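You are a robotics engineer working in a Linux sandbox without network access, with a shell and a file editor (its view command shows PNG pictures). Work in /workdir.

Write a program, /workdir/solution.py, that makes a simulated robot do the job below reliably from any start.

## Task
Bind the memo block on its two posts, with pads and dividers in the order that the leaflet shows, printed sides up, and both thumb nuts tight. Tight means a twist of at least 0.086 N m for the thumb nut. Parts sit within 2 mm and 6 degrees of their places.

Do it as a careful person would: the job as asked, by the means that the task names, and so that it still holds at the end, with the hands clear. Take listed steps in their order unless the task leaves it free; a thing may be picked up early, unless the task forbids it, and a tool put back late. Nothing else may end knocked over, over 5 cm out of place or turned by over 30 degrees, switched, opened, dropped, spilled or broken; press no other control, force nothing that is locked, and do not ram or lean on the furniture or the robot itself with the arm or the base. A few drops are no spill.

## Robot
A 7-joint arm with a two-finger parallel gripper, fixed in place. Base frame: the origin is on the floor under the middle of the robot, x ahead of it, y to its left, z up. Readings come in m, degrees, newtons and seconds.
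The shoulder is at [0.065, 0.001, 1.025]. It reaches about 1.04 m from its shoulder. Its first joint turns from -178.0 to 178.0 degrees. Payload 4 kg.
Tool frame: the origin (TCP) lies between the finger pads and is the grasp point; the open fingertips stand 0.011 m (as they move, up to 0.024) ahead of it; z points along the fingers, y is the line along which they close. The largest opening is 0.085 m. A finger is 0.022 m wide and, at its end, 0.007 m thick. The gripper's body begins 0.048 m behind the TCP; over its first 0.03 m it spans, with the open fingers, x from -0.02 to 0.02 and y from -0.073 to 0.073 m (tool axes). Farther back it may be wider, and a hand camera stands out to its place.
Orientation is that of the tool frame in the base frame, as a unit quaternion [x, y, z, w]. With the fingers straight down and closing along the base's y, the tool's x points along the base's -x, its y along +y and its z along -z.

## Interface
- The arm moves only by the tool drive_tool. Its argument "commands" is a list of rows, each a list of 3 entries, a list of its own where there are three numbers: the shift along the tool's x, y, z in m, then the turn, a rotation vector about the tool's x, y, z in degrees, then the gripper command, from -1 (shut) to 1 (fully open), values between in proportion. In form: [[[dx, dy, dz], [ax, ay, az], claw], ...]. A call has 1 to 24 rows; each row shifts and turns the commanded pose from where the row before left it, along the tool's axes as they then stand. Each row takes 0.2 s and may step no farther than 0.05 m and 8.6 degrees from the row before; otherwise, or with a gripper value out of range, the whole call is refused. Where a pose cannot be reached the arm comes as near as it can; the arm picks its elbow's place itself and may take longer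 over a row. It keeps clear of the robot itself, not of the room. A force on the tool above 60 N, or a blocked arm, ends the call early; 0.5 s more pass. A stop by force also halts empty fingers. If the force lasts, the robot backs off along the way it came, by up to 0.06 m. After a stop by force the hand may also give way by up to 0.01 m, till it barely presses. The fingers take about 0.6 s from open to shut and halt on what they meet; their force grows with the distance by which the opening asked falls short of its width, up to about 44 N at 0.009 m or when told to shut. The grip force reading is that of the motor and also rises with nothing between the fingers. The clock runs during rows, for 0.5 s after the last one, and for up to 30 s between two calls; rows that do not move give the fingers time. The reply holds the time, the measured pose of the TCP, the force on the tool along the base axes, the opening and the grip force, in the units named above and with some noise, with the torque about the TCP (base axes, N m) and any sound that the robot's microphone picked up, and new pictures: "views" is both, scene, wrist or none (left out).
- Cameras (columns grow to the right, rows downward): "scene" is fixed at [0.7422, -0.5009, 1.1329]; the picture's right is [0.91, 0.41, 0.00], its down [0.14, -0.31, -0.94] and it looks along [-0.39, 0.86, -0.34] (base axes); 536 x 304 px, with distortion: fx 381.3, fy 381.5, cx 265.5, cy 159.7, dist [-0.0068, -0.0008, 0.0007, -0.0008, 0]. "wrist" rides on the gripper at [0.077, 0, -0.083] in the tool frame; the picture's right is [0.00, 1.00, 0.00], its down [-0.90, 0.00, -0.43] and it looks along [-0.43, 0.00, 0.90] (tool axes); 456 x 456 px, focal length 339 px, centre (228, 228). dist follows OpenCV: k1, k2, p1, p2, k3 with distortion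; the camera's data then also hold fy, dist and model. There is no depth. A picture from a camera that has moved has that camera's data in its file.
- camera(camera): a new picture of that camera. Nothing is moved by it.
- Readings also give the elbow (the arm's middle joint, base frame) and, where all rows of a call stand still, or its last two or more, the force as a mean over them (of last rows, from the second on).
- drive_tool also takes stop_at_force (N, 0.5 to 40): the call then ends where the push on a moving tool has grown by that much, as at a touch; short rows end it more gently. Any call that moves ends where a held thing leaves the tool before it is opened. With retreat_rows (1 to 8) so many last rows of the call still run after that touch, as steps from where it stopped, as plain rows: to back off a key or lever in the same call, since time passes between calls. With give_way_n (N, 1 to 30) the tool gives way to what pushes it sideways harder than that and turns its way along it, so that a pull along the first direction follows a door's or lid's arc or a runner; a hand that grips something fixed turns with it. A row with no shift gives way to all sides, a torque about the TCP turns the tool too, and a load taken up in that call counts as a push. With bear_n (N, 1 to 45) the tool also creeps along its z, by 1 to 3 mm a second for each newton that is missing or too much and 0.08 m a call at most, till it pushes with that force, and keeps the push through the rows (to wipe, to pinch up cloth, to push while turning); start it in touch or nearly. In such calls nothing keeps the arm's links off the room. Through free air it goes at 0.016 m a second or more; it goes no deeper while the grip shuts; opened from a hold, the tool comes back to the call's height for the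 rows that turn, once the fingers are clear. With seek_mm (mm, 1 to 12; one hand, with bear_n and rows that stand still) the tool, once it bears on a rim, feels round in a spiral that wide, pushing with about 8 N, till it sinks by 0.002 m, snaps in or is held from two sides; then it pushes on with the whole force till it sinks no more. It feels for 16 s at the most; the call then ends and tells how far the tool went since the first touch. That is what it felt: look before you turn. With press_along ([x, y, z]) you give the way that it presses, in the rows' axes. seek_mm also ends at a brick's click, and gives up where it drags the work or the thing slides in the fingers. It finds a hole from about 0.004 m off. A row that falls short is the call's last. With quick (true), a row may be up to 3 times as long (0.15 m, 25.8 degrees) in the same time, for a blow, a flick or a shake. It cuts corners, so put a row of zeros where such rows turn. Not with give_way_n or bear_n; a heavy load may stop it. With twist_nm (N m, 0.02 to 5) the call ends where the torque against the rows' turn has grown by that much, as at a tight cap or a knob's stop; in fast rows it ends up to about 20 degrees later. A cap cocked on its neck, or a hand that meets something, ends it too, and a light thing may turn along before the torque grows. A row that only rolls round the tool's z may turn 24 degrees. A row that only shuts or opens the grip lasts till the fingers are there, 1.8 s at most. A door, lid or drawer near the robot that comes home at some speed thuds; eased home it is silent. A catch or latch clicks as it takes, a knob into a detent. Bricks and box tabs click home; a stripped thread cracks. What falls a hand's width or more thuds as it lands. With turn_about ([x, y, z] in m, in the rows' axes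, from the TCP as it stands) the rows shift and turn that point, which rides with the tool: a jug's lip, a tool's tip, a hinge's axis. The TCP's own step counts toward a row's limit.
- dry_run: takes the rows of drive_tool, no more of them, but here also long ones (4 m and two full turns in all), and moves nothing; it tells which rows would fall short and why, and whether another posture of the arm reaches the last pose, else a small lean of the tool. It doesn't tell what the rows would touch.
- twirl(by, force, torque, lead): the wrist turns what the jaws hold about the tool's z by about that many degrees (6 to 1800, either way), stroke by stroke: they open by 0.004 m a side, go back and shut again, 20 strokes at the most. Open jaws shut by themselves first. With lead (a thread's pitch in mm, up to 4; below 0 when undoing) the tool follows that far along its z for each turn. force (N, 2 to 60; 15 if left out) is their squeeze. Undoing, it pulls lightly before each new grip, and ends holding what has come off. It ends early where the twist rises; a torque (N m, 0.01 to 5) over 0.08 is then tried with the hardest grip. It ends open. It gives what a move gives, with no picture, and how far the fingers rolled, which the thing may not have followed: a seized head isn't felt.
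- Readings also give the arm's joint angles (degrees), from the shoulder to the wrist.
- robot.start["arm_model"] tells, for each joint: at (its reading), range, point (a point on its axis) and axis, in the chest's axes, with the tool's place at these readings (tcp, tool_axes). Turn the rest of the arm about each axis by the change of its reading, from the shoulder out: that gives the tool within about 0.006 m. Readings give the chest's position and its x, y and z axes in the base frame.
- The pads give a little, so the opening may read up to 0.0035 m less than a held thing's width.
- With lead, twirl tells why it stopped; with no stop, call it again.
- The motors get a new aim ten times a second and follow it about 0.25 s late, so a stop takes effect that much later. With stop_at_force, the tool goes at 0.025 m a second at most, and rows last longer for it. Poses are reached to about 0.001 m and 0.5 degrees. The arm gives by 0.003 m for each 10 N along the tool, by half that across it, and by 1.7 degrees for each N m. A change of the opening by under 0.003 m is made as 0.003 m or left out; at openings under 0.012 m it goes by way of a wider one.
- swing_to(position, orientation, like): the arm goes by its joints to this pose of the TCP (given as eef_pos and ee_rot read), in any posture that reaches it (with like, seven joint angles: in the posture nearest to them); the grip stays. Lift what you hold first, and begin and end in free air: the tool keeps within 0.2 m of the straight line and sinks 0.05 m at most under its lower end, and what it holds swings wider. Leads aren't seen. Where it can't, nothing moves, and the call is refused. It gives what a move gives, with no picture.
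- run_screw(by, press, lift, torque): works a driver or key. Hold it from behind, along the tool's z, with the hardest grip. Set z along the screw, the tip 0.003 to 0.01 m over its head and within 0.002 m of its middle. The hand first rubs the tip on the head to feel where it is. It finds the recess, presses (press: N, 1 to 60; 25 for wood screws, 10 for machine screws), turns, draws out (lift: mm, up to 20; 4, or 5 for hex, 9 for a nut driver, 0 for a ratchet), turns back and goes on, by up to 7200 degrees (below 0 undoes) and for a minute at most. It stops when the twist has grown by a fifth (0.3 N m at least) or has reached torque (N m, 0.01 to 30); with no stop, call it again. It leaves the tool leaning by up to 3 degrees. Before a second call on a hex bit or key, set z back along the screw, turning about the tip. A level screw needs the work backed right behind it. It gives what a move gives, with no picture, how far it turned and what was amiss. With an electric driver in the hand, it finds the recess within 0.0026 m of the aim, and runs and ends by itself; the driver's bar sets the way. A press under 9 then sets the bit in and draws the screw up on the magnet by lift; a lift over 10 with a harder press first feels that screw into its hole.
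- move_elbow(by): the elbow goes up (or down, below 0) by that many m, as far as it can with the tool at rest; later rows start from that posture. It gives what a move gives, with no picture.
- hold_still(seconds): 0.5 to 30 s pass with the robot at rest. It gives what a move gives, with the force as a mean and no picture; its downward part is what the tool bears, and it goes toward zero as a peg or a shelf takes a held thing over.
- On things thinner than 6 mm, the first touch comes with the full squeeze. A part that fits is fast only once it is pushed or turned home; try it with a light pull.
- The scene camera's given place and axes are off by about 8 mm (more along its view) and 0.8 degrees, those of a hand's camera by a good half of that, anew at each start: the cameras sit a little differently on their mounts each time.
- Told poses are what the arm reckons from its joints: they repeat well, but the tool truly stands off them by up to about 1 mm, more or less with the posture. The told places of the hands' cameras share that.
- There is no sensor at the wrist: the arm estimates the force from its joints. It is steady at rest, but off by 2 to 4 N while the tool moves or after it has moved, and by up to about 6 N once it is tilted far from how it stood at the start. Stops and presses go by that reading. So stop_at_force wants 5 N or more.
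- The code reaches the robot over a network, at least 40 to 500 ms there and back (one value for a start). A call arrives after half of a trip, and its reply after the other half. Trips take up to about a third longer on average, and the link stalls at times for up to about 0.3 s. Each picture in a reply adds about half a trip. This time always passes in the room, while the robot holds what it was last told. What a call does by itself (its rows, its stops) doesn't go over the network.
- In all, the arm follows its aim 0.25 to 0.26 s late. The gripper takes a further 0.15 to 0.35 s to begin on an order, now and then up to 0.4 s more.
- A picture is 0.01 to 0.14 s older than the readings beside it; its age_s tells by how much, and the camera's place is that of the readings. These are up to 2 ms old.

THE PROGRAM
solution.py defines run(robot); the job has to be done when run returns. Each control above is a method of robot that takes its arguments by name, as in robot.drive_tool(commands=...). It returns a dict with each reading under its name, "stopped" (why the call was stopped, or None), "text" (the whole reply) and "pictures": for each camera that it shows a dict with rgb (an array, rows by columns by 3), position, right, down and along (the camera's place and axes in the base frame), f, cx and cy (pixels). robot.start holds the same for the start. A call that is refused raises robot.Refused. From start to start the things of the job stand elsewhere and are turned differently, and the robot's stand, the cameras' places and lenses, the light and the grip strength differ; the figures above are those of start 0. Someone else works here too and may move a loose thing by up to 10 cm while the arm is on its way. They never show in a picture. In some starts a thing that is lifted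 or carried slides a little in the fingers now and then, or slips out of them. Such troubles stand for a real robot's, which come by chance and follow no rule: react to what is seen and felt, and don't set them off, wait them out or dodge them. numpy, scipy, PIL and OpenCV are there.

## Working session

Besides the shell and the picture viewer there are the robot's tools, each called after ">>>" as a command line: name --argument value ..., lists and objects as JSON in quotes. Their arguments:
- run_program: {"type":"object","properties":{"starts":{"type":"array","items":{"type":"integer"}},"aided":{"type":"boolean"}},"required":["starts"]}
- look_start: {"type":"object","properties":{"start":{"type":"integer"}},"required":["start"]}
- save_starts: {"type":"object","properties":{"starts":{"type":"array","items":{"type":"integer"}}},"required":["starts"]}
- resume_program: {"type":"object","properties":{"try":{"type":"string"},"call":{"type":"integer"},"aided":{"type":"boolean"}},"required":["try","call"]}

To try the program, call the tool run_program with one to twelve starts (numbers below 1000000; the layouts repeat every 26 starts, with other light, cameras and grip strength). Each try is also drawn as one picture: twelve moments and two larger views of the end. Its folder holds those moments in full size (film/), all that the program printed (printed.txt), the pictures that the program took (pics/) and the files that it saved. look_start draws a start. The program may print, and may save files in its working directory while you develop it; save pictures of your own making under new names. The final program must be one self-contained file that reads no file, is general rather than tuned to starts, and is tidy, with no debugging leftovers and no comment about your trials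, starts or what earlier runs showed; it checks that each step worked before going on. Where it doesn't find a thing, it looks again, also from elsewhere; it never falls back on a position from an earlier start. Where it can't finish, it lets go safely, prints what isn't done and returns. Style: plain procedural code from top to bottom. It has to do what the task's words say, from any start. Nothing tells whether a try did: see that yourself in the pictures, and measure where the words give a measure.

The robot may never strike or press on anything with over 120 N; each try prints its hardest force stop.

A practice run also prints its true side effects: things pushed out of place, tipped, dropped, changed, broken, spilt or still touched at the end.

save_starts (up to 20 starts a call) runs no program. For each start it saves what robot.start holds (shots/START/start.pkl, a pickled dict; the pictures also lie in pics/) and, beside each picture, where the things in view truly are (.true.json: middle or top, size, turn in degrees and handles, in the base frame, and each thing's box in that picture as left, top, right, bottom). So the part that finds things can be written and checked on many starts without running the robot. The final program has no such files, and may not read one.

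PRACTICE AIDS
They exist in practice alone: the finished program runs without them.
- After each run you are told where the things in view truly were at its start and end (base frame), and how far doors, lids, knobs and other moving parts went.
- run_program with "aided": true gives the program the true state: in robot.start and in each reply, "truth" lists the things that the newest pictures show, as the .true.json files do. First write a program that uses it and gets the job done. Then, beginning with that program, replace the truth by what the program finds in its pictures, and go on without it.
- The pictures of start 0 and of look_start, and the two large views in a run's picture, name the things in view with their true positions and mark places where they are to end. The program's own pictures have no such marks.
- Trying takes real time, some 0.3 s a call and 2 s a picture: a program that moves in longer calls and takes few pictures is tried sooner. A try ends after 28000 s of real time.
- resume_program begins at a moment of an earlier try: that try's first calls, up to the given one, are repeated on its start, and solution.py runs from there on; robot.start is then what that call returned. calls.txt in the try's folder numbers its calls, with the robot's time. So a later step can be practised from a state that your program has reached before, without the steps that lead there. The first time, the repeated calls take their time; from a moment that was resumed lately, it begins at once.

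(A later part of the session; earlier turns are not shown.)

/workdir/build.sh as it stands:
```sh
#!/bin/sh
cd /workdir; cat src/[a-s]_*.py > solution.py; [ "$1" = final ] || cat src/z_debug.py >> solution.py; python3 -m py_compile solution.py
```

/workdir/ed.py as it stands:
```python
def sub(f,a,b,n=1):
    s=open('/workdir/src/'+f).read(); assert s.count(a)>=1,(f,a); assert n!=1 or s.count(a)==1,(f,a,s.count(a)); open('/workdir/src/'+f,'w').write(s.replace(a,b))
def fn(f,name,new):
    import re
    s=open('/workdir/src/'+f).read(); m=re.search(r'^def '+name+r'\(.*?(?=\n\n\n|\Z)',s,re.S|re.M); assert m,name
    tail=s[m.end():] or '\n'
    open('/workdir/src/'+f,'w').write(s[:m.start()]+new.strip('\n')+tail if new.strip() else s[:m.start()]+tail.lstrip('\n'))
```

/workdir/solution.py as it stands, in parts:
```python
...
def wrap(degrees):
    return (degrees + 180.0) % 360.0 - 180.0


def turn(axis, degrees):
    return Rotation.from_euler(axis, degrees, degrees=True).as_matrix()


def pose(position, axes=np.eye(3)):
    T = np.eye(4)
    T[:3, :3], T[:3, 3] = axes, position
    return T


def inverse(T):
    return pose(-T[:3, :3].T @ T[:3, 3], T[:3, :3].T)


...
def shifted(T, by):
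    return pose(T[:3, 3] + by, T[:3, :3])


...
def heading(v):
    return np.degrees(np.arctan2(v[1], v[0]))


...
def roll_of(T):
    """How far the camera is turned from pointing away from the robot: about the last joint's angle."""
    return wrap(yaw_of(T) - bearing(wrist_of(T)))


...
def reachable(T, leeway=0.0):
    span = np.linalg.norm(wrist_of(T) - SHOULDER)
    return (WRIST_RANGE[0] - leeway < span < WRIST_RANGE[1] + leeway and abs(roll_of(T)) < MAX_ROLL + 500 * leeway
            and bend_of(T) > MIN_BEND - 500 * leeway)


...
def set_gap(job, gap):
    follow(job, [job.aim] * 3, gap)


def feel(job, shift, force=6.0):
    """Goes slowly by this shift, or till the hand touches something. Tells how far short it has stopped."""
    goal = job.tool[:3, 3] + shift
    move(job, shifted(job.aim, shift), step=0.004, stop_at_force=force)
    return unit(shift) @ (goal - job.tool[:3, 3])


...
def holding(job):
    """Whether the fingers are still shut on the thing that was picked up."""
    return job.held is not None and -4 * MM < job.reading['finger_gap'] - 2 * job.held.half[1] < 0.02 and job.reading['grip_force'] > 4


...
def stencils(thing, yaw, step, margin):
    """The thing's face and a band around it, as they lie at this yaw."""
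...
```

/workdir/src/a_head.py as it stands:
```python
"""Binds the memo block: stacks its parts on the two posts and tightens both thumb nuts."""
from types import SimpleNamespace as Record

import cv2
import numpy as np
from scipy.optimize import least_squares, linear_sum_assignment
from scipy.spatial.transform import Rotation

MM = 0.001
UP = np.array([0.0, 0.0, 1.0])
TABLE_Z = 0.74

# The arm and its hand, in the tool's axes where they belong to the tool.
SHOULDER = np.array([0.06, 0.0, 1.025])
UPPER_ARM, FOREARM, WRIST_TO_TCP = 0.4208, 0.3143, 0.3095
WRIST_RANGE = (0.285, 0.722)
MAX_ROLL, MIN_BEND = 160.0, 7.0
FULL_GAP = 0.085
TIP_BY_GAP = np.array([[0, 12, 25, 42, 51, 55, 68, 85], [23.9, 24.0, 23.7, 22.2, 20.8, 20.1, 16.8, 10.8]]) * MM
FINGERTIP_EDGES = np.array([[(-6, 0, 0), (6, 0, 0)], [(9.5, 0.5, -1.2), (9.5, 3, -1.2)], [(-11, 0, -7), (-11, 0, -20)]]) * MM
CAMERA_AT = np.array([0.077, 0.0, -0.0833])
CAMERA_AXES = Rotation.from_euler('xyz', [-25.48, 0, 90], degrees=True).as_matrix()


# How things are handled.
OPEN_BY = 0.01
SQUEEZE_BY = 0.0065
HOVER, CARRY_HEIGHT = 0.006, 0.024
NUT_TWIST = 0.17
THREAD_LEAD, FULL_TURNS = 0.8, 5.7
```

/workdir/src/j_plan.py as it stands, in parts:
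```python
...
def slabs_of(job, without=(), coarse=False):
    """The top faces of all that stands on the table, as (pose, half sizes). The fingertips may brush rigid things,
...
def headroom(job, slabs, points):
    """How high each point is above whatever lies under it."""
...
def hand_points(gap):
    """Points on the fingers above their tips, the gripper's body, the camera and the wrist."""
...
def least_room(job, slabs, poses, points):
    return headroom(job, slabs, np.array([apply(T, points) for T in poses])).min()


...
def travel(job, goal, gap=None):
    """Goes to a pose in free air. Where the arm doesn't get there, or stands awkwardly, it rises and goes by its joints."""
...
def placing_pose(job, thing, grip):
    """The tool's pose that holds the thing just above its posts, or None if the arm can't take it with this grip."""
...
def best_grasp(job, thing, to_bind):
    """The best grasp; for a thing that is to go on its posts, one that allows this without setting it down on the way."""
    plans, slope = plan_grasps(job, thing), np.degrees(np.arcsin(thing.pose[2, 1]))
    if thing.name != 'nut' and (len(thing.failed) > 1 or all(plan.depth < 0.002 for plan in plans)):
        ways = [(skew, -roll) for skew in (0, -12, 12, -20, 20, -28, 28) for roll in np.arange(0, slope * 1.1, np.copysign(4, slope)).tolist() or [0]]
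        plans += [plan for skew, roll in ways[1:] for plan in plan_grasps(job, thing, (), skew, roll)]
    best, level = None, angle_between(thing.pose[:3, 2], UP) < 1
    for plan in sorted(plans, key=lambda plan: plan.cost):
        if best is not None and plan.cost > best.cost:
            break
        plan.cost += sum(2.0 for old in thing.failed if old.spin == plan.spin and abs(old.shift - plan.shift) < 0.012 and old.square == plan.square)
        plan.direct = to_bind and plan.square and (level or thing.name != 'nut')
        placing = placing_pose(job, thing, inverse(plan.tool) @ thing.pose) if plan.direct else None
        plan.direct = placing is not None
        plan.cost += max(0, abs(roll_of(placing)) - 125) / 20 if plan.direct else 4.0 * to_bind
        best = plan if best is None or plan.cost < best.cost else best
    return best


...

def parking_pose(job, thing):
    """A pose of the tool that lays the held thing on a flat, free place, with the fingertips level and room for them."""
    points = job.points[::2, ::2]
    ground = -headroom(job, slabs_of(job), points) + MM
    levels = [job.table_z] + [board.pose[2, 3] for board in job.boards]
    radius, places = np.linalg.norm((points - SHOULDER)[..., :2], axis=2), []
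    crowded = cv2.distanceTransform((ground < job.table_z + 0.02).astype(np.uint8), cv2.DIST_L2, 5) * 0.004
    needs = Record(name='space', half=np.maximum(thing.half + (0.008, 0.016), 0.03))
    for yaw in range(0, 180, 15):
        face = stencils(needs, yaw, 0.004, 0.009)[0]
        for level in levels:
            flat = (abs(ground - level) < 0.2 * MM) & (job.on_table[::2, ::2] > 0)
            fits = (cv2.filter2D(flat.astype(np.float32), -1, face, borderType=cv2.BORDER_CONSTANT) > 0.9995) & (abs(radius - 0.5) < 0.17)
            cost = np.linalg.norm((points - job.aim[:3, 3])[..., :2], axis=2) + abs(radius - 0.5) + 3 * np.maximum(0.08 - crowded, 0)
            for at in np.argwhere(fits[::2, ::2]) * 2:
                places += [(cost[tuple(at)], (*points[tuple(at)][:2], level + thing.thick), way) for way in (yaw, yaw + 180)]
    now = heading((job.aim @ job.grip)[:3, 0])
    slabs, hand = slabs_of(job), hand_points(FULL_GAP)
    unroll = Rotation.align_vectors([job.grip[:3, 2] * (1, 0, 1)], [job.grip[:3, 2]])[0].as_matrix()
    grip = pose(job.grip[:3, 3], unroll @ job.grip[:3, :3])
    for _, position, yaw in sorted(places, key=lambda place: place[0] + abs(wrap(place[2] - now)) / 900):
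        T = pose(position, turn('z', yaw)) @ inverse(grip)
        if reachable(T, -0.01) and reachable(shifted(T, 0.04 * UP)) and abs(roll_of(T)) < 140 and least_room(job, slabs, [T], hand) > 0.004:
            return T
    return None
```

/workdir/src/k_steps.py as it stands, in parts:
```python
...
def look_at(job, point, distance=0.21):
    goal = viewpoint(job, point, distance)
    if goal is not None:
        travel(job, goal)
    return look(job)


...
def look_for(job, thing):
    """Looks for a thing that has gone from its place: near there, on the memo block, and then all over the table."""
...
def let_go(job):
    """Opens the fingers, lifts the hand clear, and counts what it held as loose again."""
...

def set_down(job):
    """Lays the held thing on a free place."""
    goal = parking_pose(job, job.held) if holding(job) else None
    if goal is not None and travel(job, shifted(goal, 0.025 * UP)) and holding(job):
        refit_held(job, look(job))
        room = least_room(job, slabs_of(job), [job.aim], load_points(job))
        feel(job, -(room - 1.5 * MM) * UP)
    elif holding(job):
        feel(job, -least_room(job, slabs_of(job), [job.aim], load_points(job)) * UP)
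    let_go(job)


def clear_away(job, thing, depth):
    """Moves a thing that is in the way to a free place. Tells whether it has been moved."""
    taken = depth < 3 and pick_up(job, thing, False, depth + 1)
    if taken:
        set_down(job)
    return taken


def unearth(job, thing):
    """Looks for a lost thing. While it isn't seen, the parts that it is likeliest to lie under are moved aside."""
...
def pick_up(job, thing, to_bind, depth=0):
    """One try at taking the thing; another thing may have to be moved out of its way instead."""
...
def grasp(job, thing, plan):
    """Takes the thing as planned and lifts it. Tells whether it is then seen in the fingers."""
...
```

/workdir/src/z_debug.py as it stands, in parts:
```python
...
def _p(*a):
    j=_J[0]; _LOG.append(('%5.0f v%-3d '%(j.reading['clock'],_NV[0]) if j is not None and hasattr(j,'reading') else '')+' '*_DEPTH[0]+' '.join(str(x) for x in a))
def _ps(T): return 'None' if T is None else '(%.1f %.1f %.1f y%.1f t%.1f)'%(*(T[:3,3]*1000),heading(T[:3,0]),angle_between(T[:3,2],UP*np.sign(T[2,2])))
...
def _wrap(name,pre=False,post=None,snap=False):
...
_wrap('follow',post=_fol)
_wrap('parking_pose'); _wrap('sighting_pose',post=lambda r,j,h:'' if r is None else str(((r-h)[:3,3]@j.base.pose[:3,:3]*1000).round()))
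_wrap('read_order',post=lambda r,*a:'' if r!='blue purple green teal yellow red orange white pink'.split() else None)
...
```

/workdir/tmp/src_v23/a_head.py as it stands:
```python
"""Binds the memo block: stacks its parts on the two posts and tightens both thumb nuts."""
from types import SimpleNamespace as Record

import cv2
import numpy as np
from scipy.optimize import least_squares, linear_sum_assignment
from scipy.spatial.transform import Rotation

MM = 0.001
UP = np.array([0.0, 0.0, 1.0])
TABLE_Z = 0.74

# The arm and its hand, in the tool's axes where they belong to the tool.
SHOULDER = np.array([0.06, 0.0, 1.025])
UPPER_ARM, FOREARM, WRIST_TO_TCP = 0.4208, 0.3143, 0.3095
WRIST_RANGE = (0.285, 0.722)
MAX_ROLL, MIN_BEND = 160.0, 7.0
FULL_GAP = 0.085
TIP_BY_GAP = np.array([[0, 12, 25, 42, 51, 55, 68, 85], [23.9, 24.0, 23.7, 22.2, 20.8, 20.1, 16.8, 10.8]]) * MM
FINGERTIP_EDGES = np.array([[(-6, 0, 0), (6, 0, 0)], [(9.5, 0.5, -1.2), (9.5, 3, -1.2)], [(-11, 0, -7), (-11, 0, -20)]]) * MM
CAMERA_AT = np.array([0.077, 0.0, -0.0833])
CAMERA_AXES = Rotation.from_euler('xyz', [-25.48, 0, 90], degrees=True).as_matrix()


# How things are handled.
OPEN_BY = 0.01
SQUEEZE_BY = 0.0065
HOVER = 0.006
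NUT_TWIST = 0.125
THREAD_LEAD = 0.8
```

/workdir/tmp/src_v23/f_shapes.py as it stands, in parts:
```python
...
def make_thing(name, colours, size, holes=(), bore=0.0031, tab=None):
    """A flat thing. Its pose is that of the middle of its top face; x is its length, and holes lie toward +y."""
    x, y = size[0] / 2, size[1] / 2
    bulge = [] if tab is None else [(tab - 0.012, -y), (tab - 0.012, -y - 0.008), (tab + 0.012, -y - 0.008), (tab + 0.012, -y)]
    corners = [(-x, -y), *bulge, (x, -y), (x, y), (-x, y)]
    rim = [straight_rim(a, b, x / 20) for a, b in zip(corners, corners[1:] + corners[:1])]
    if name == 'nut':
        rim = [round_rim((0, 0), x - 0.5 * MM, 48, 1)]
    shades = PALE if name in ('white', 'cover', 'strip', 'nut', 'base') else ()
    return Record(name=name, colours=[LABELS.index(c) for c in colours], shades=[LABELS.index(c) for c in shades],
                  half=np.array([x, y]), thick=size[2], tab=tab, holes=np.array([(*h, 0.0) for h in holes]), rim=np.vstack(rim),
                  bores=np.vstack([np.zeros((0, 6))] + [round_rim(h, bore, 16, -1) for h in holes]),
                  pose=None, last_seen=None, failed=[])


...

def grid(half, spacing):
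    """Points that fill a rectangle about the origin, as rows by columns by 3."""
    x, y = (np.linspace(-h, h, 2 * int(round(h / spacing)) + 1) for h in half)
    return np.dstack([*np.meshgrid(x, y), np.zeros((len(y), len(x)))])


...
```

```bash
cd /workdir; python3 - <<'P'
from ed import *
fn('j_plan.py','parking_pose','''
def free_places(job, thing):
    """The poses in which the held thing could lie flat with room for the fingers, the handiest first."""
    points = job.points[::2, ::2]
    ground = -headroom(job, slabs_of(job), points) + MM
    levels = [job.table_z] + [board.pose[2, 3] for board in job.boards]
    radius, places = np.linalg.norm((points - SHOULDER)[..., :2], axis=2), []
    crowded = cv2.distanceTransform((ground < job.table_z + 0.02).astype(np.uint8), cv2.DIST_L2, 5) * 0.004
    inland = cv2.distanceTransform(job.on_table[::2, ::2], cv2.DIST_L2, 5) * 0.004
    cost = (0.5 * np.linalg.norm((points - job.aim[:3, 3])[..., :2], axis=2) + abs(radius - 0.5)
            + 3 * np.maximum(0.08 - np.minimum(crowded, inland), 0) + (radius > 0.67))
    needs, now = Record(name='space', half=np.maximum(thing.half + (0.008, 0.016), 0.03)), heading((job.aim @ job.grip)[:3, 0])
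    for yaw in range(0, 180, 15):
        face = stencils(needs, yaw, 0.004, 0.009)[0]
        for level in levels:
            flat = (abs(ground - level) < 0.2 * MM) & (inland > 0)
            fits = (cv2.filter2D(flat.astype(np.float32), -1, face, borderType=cv2.BORDER_CONSTANT) > 0.9995) & (abs(radius - 0.53) < 0.2)
            places += [(cost[row, column] + abs(wrap(way - now)) / 900, (*points[row, column, :2], level + thing.thick), way)
                       for row, column in np.argwhere(fits[::2, ::2]) * 2 for way in (yaw, yaw + 180)]
    return (pose(position, turn('z', yaw)) for _, position, yaw in sorted(places))


def can_lower_to(job, slabs, T):
    return (reachable(T, -0.01) and reachable(shifted(T, 0.04 * UP)) and abs(roll_of(T)) < 140
            and least_room(job, slabs, [T], hand_points(0.07)) > 0.004)


def parking_pose(job, thing):
    """A pose of the tool that lays the held thing down with the fingertips level, if possible so that the next grasp is a direct one."""
    unroll = Rotation.align_vectors([job.grip[:3, 2] * (1, 0, 1)], [job.grip[:3, 2]])[0].as_matrix()
    grip, slabs, tried = pose(job.grip[:3, 3], unroll @ job.grip[:3, :3]), slabs_of(job), []
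    for place in free_places(job, thing):
        T = place @ inverse(grip)
        if all(abs(T - other)[:3].max() > 0.1 for other in tried) and can_lower_to(job, slabs, T):
            plan = best_grasp(job, Record(**{**vars(thing), 'pose': place, 'failed': []}), True)
            if plan is not None and plan.direct and plan.cost < 4:
                return T
            tried.append(T)
        if len(tried) > 30:
            break
    return next(iter(tried), None)


def toppling_pose(job, thing):
    """A pose of the tool that stands the held sheet on its far end, leaning past upright over a free place, or None."""
    way, slabs = np.sign(job.grip[0, 0]), slabs_of(job)
    foot = pose((way * thing.half[0], 0, 0))
    for place in free_places(job, thing):
        T = place @ inverse(foot) @ pose(np.zeros(3), turn('y', way * TOPPLE)) @ inverse(job.grip @ foot)
        if abs(roll_of(T)) > 60 and can_lower_to(job, slabs, T):
            return T
    return None
''')
sub('a_head.py','NUT_TWIST =','TOPPLE = 112.0\nNUT_TWIST =')
sub('j_plan.py','''        plan.direct = to_bind and plan.square and (level or thing.name != 'nut')
        placing = placing_pose(job, thing, inverse(plan.tool) @ thing.pose) if plan.direct else None
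        plan.direct = placing is not None
        plan.cost += max(0, abs(roll_of(placing)) - 125) / 20 if plan.direct else 4.0 * to_bind
''','''        grip, plan.direct = inverse(plan.tool) @ thing.pose, to_bind and plan.square and (level or thing.name != 'nut')
        if thing.upside_down:
            plan.direct = plan.direct and plan.lean > 45 and plan.shift * np.sign(grip[0, 0]) < -0.035
            plan.cost -= 3.0 * plan.direct
        elif plan.direct:
            placing = placing_pose(job, thing, grip)
            plan.direct = placing is not None
            plan.cost += max(0, abs(roll_of(placing)) - 125) / 20 if plan.direct else 0.0
        plan.cost += 4.0 * (to_bind and not plan.direct)
''')
sub('j_plan.py',"        if best is not None and plan.cost > best.cost:\n","        if best is not None and plan.cost - 3.0 * thing.upside_down > best.cost:\n")
sub('f_shapes.py',"pose=None, last_seen=None, failed=[])","pose=None, last_seen=None, upside_down=False, failed=[])")
sub('f_shapes.py','''def grid(half''','''def turned_over(thing):
    """The same thing with its other face up, and so with its tab toward the other end."""
    return Record(**{**vars(thing), 'upside_down': not thing.upside_down, 'rim': thing.rim * (-1, 1, 1, -1, 1, 1),
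                     'tab': thing.tab and -thing.tab})


def grid(half''')
sub('k_steps.py','''def clear_away(job''','''def turn_over(job):
    """Stands the held sheet on its end, tilts it past upright and lets it sink onto its other face."""
    goal = toppling_pose(job, job.held)
    if goal is None or not (travel(job, shifted(goal, 0.02 * UP)) and holding(job)):
        return set_down(job)
    feel(job, -0.02 * UP)
    set_gap(job, 2 * job.held.half[1] + 2 * OPEN_BY)
    let_go(job)


def clear_away(job''')
sub('k_steps.py','''            set_down(job)
        elif thing.name == 'nut':
            if screw_on''','''            set_down(job)
        elif thing.upside_down:
            turn_over(job)
        elif thing.name == 'nut':
            if screw_on''')
sub('z_debug.py',"_wrap('parking_pose')","_wrap('parking_pose'); _wrap('toppling_pose')")
P
cat > src/t_flip.py <<'P'

def bind(job, thing):
    if thing.name not in TEST: return True
    thing.upside_down = True
    for _ in range(6):
        if thing.pose is None and not unearth(job, thing): return True
        if not pick_up(job, thing, True): continue
        if not job.grasp.direct: set_down(job); continue
        turn_over(job)
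        for d in (0.21,0.3): look_at(job, thing.last_seen*(1,1,0)+0.74*UP, d)
        _p('FLIPPED', thing.name)
        vars(thing).update(vars(turned_over(Record(**{**vars(thing),'upside_down':False}))))
        look_for(job, thing); _p(_ps(thing.pose))
        if thing.pose is not None and pick_up(job, thing, False): set_down(job)
        return True
    return True
TEST=('blue','teal','yellow','cover')
P
./build.sh; cat src/t_flip.py >> solution.py
```

```text
(no output)
```

>>> run_program --starts '[111]'

```text
start 111: the program ran to its end; ended at 414 s after 235 calls; force stops 0; side effects: none; picture: runs/033_start111/film.png
truly, at the start (base frame, m): memo block base middle [0.494, 0.457, 0.773], turned 116.0 degrees; blue paper pad middle [0.199, 0.46, 0.757], turned -175.0 degrees; purple tab divider middle [0.67, 0.308, 0.754], turned -44.0 degrees; green paper pad middle [0.093, 0.547, 0.748], turned -129.0 degrees; teal tab divider middle [0.345, 0.575, 0.754], turned -49.0 degrees; yellow paper pad middle [0.874, 0.207, 0.751], turned -145.0 degrees; red tab divider middle [0.206, 0.455, 0.754], turned -49.0 degrees; orange paper pad middle [0.376, 0.743, 0.742], turned 93.0 degrees; white tab divider middle [0.777, 0.203, 0.754], turned -44.0 degrees; pink paper pad middle [0.34, 0.52, 0.756], turned -144.0 degrees; floral memo cover middle [0.459, 0.184, 0.745], turned 137.0 degrees; brass binding strip middle [0.651, 0.075, 0.754], turned -44.0 degrees; thumb nut middle [0.378, 0.359, 0.746], turned 70.0 degrees; thumb nut middle [0.541, 0.209, 0.752], turned 22.0 degrees; pad board middle [0.23, 0.575, 0.746], turned -49.0 degrees; memo block leaflet middle [0.636, 0.57, 0.873], turned -46.0 degrees
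truly, at the end (base frame, m): memo block base middle [0.494, 0.457, 0.773], turned 116.0 degrees; blue paper pad middle [0.46, 0.302, 0.742], turned -60.0 degrees; purple tab divider middle [0.67, 0.308, 0.754], turned -44.0 degrees; green paper pad middle [0.093, 0.547, 0.748], turned -129.0 degrees; teal tab divider middle [0.361, 0.291, 0.741], turned 135.0 degrees; yellow paper pad middle [0.876, 0.208, 0.751], turned -145.0 degrees; red tab divider middle [0.206, 0.455, 0.754], turned -49.0 degrees; orange paper pad middle [0.376, 0.743, 0.742], turned 93.0 degrees; white tab divider middle [0.777, 0.203, 0.754], turned -44.0 degrees; pink paper pad middle [0.348, 0.414, 0.742], turned -150.0 degrees; floral memo cover middle [0.708, 0.136, 0.747], turned 45.0 degrees; brass binding strip middle [0.651, 0.075, 0.754], turned -44.0 degrees; thumb nut middle [0.378, 0.359, 0.746], turned 70.0 degrees; thumb nut middle [0.541, 0.209, 0.752], turned 22.0 degrees
stack 0 nuts 0 views 53 cpu 52
```

```bash
cd /workdir; grep -v "feel\|refit_held\|set_down\|lying" runs/033_start111/log.txt | tail -n +12 | cut -c1-175 | head -70
```

```text
   56 v9    calibrate_at_base [   ] -> True mount [ 2.86 -1.79 -1.37] [-0.36  0.45 -0.51] table 740.6 base (494.0 457.3 766.6 y115.8 t0.0)
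   56 v9   take_stock -> True 
   56 v9   pick_up blue True
   69 v10   best_grasp blue -> plan(spin180 lean46 shift44 depth4.6 cost1.1 roll-103 direct) (198.7 459.8 757.6 y-175.4 t0.0) sh0.97
   77 v11   best_grasp blue -> plan(spin180 lean46 shift40 depth4.3 cost1.0 roll-102 direct) (198.8 460.0 759.0 y-175.4 t0.2) sh0.95
   90 v12  pick_up -> True gap51.8 F28
   90 v12  toppling_pose blue -> (459.0 302.5 841.5 y-60.5 t66.7) 
  112 v14  FLIPPED blue
  112 v14  look_for blue
  115 v15  look_for -> True 
  115 v15  (460.9 296.3 744.6 y119.6 t0.0)
  115 v15  pick_up blue False
  119 v16   best_grasp blue -> plan(spin0 lean14 shift0 depth5.0 cost1.0 roll92 INDIRECT) (460.9 296.2 744.6 y119.5 t0.0) sh0.97
  126 v17   best_grasp blue -> plan(spin0 lean14 shift0 depth5.0 cost1.0 roll92 INDIRECT) (461.2 295.7 744.6 y119.5 t0.0) sh0.96
  139 v18  pick_up -> True gap51.8 F27
  139 v18   best_grasp blue -> plan(spin180 lean46 shift36 depth5.0 cost0.9 roll-124 direct) (459.2 302.5 744.6 y120.0 t0.0) sh0.96
  139 v18   parking_pose blue -> (458.9 303.2 763.4 y120.1 t14.1) 
  147 v19  pick_up teal True
  150 v20   pick_up pink False 1
  154 v21    best_grasp pink -> plan(spin180 lean14 shift0 depth3.9 cost0.9 roll-29 INDIRECT) (340.2 520.1 757.6 y-144.2 t0.0) sh0.99
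  159 v22    best_grasp pink -> plan(spin180 lean14 shift0 depth4.8 cost0.8 roll-30 INDIRECT) (340.0 520.1 757.6 y-144.3 t0.0) sh0.95
  175 v23   pick_up -> True gap51.8 F27
  175 v23    best_grasp pink -> plan(spin180 lean14 shift0 depth5.0 cost0.8 roll-29 direct) (347.2 414.5 744.6 y-150.0 t0.0) sh0.95
  175 v23    parking_pose pink -> (347.6 414.7 762.6 y29.8 t13.4) 
  184 v24  pick_up -> False gap62.1 F0
  184 v24  pick_up teal True
  188 v25   best_grasp teal -> plan(spin180 lean46 shift48 depth3.1 cost2.1 roll93 direct) (348.4 577.9 753.9 y-49.3 t0.4) sh1.00
  193 v25   ODD [8.6, 88.7, -83.8, 71.5, 46.0, 58.2, 64.9] bend 49 roll 93
  194 v26   best_grasp teal -> plan(spin180 lean46 shift48 depth3.0 cost2.2 roll93 direct) (348.5 577.8 753.8 y-49.3 t0.4) sh0.98
  197 v26   ODD [-0.4, 51.6, -87.6, 83.1, 40.6, 81.7, 48.6] bend 71 roll 91
  197 v26   swing (369.7 364.0 1010.6 y130.7 t15.5)
  198 v26    ODD [-0.3, 51.8, -87.6, 82.9, 40.6, 81.9, 48.8] bend 71 roll 91
  198 v26   swing -> None 
  201 v26   ODD [8.7, 88.7, -83.7, 71.0, 45.7, 58.7, 65.2] bend 50 roll 94
  202 v26   ODD [8.9, 90.8, -82.7, 70.3, 46.0, 57.7, 66.8] bend 49 roll 93
  204 v26   ODD [8.9, 90.8, -82.6, 70.6, 46.1, 57.5, 66.7] bend 48 roll 93
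  205 v26   ODD [8.9, 91.4, -82.3, 70.4, 46.3, 57.1, 67.1] bend 48 roll 93
  208 v26   ODD [8.9, 91.7, -83.0, 70.6, 47.4, 57.4, 66.4] bend 47 roll 93
  209 v26   ODD [8.7, 88.7, -83.9, 71.0, 45.7, 58.8, 65.0] bend 50 roll 94
  210 v27  pick_up -> True gap51.8 F27
  210 v27  toppling_pose teal -> (352.8 295.9 847.4 y150.2 t65.8) 
  213 v27  ODD [-0.2, 51.7, -87.6, 82.9, 40.3, 82.1, 48.4] bend 72 roll 91
  213 v27  swing (359.1 293.2 1010.6 y150.1 t19.8)
  218 v27  swing -> None 
  236 v29  FLIPPED teal
  236 v29  look_for teal
  238 v30  look_for -> True 
  238 v30  (348.0 297.5 742.6 y-29.8 t0.0)
  238 v30  pick_up teal False
  243 v31   best_grasp teal -> plan(spin0 lean14 shift8 depth3.0 cost2.3 roll-85 INDIRECT) (348.1 297.8 742.6 y-29.7 t0.0) sh1.00
  250 v32   best_grasp teal -> plan(spin0 lean14 shift8 depth3.0 cost2.3 roll-85 INDIRECT) (348.1 297.8 742.6 y-29.8 t0.0) sh0.96
  261 v33  pick_up -> True gap51.2 F23
  261 v33   best_grasp teal -> plan(spin180 lean46 shift36 depth3.0 cost1.9 roll123 direct) (363.2 294.5 742.6 y-45.0 t0.0) sh0.96
  261 v33   parking_pose teal -> (369.9 287.5 764.5 y-45.0 t14.1) 
  270 v34  pick_up yellow True
  274 v35   best_grasp yellow -> plan(spin180 lean46 shift36 depth5.5 cost0.6 roll28 direct) (874.5 207.4 752.5 y-145.4 t8.4) sh0.97
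  278 v36   best_grasp yellow -> plan(spin180 lean46 shift36 depth5.5 cost0.6 roll28 direct) (874.5 207.0 752.0 y-145.3 t7.8) sh0.97
  290 v37  pick_up -> True gap51.8 F27
  290 v37  toppling_pose yellow -> None 
  290 v37   parking_pose yellow -> None 
  301 v39  FLIPPED yellow
  301 v39  look_for yellow
  304 v40  look_for -> True 
  304 v40  (875.2 208.8 752.4 y-145.3 t8.3)
  304 v40  pick_up yellow False
  307 v41   best_grasp yellow -> plan(spin180 lean38 shift0 depth5.5 cost2.0 roll25 INDIRECT) (875.3 208.5 752.3 y-145.3 t8.1) sh0.99
  311 v42   best_grasp yellow -> plan(spin180 lean38 shift0 depth5.5 cost2.0 roll25 INDIRECT) (875.3 208.3 752.4 y-145.4 t8.2) sh0.96
  326 v43  pick_up -> True gap51.8 F27
  326 v43   parking_pose yellow -> None 
  332 v43  pick_up cover True
```

```bash
cd /workdir && ./build.sh && ls && wc -l src/*.py && ls -d runs/* 2>/dev/null | tail -5
```

```text
__pycache__
ba0.py
build.sh
data
dbg.py
ed.py
geo0.py
lib.py
mm.py
mont.py
mot.py
pics
runs
shots
show.sh
solution.py
src
start0
t1.py
t2.py
t3.py
t4.py
t5.py
tips.py
tmp
truth.py
    31 src/a_head.py
    38 src/b_things.py
    90 src/c_geom.py
   120 src/d_arm.py
    95 src/e_cam.py
    74 src/f_shapes.py
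    51 src/g_see.py
   134 src/h_find.py
   227 src/i_scene.py
   300 src/j_plan.py
   431 src/k_steps.py
    41 src/t_collect.py
    15 src/t_creep.py
    17 src/t_flip.py
    61 src/t_mech.py
    15 src/t_mech2.py
    24 src/t_mech3.py
    31 src/t_mech4.py
    37 src/t_mech5.py
    69 src/z_debug.py
  1901 total
runs/032_start114
runs/032_start116
runs/032_start118
runs/032_start123
runs/033_start111
```

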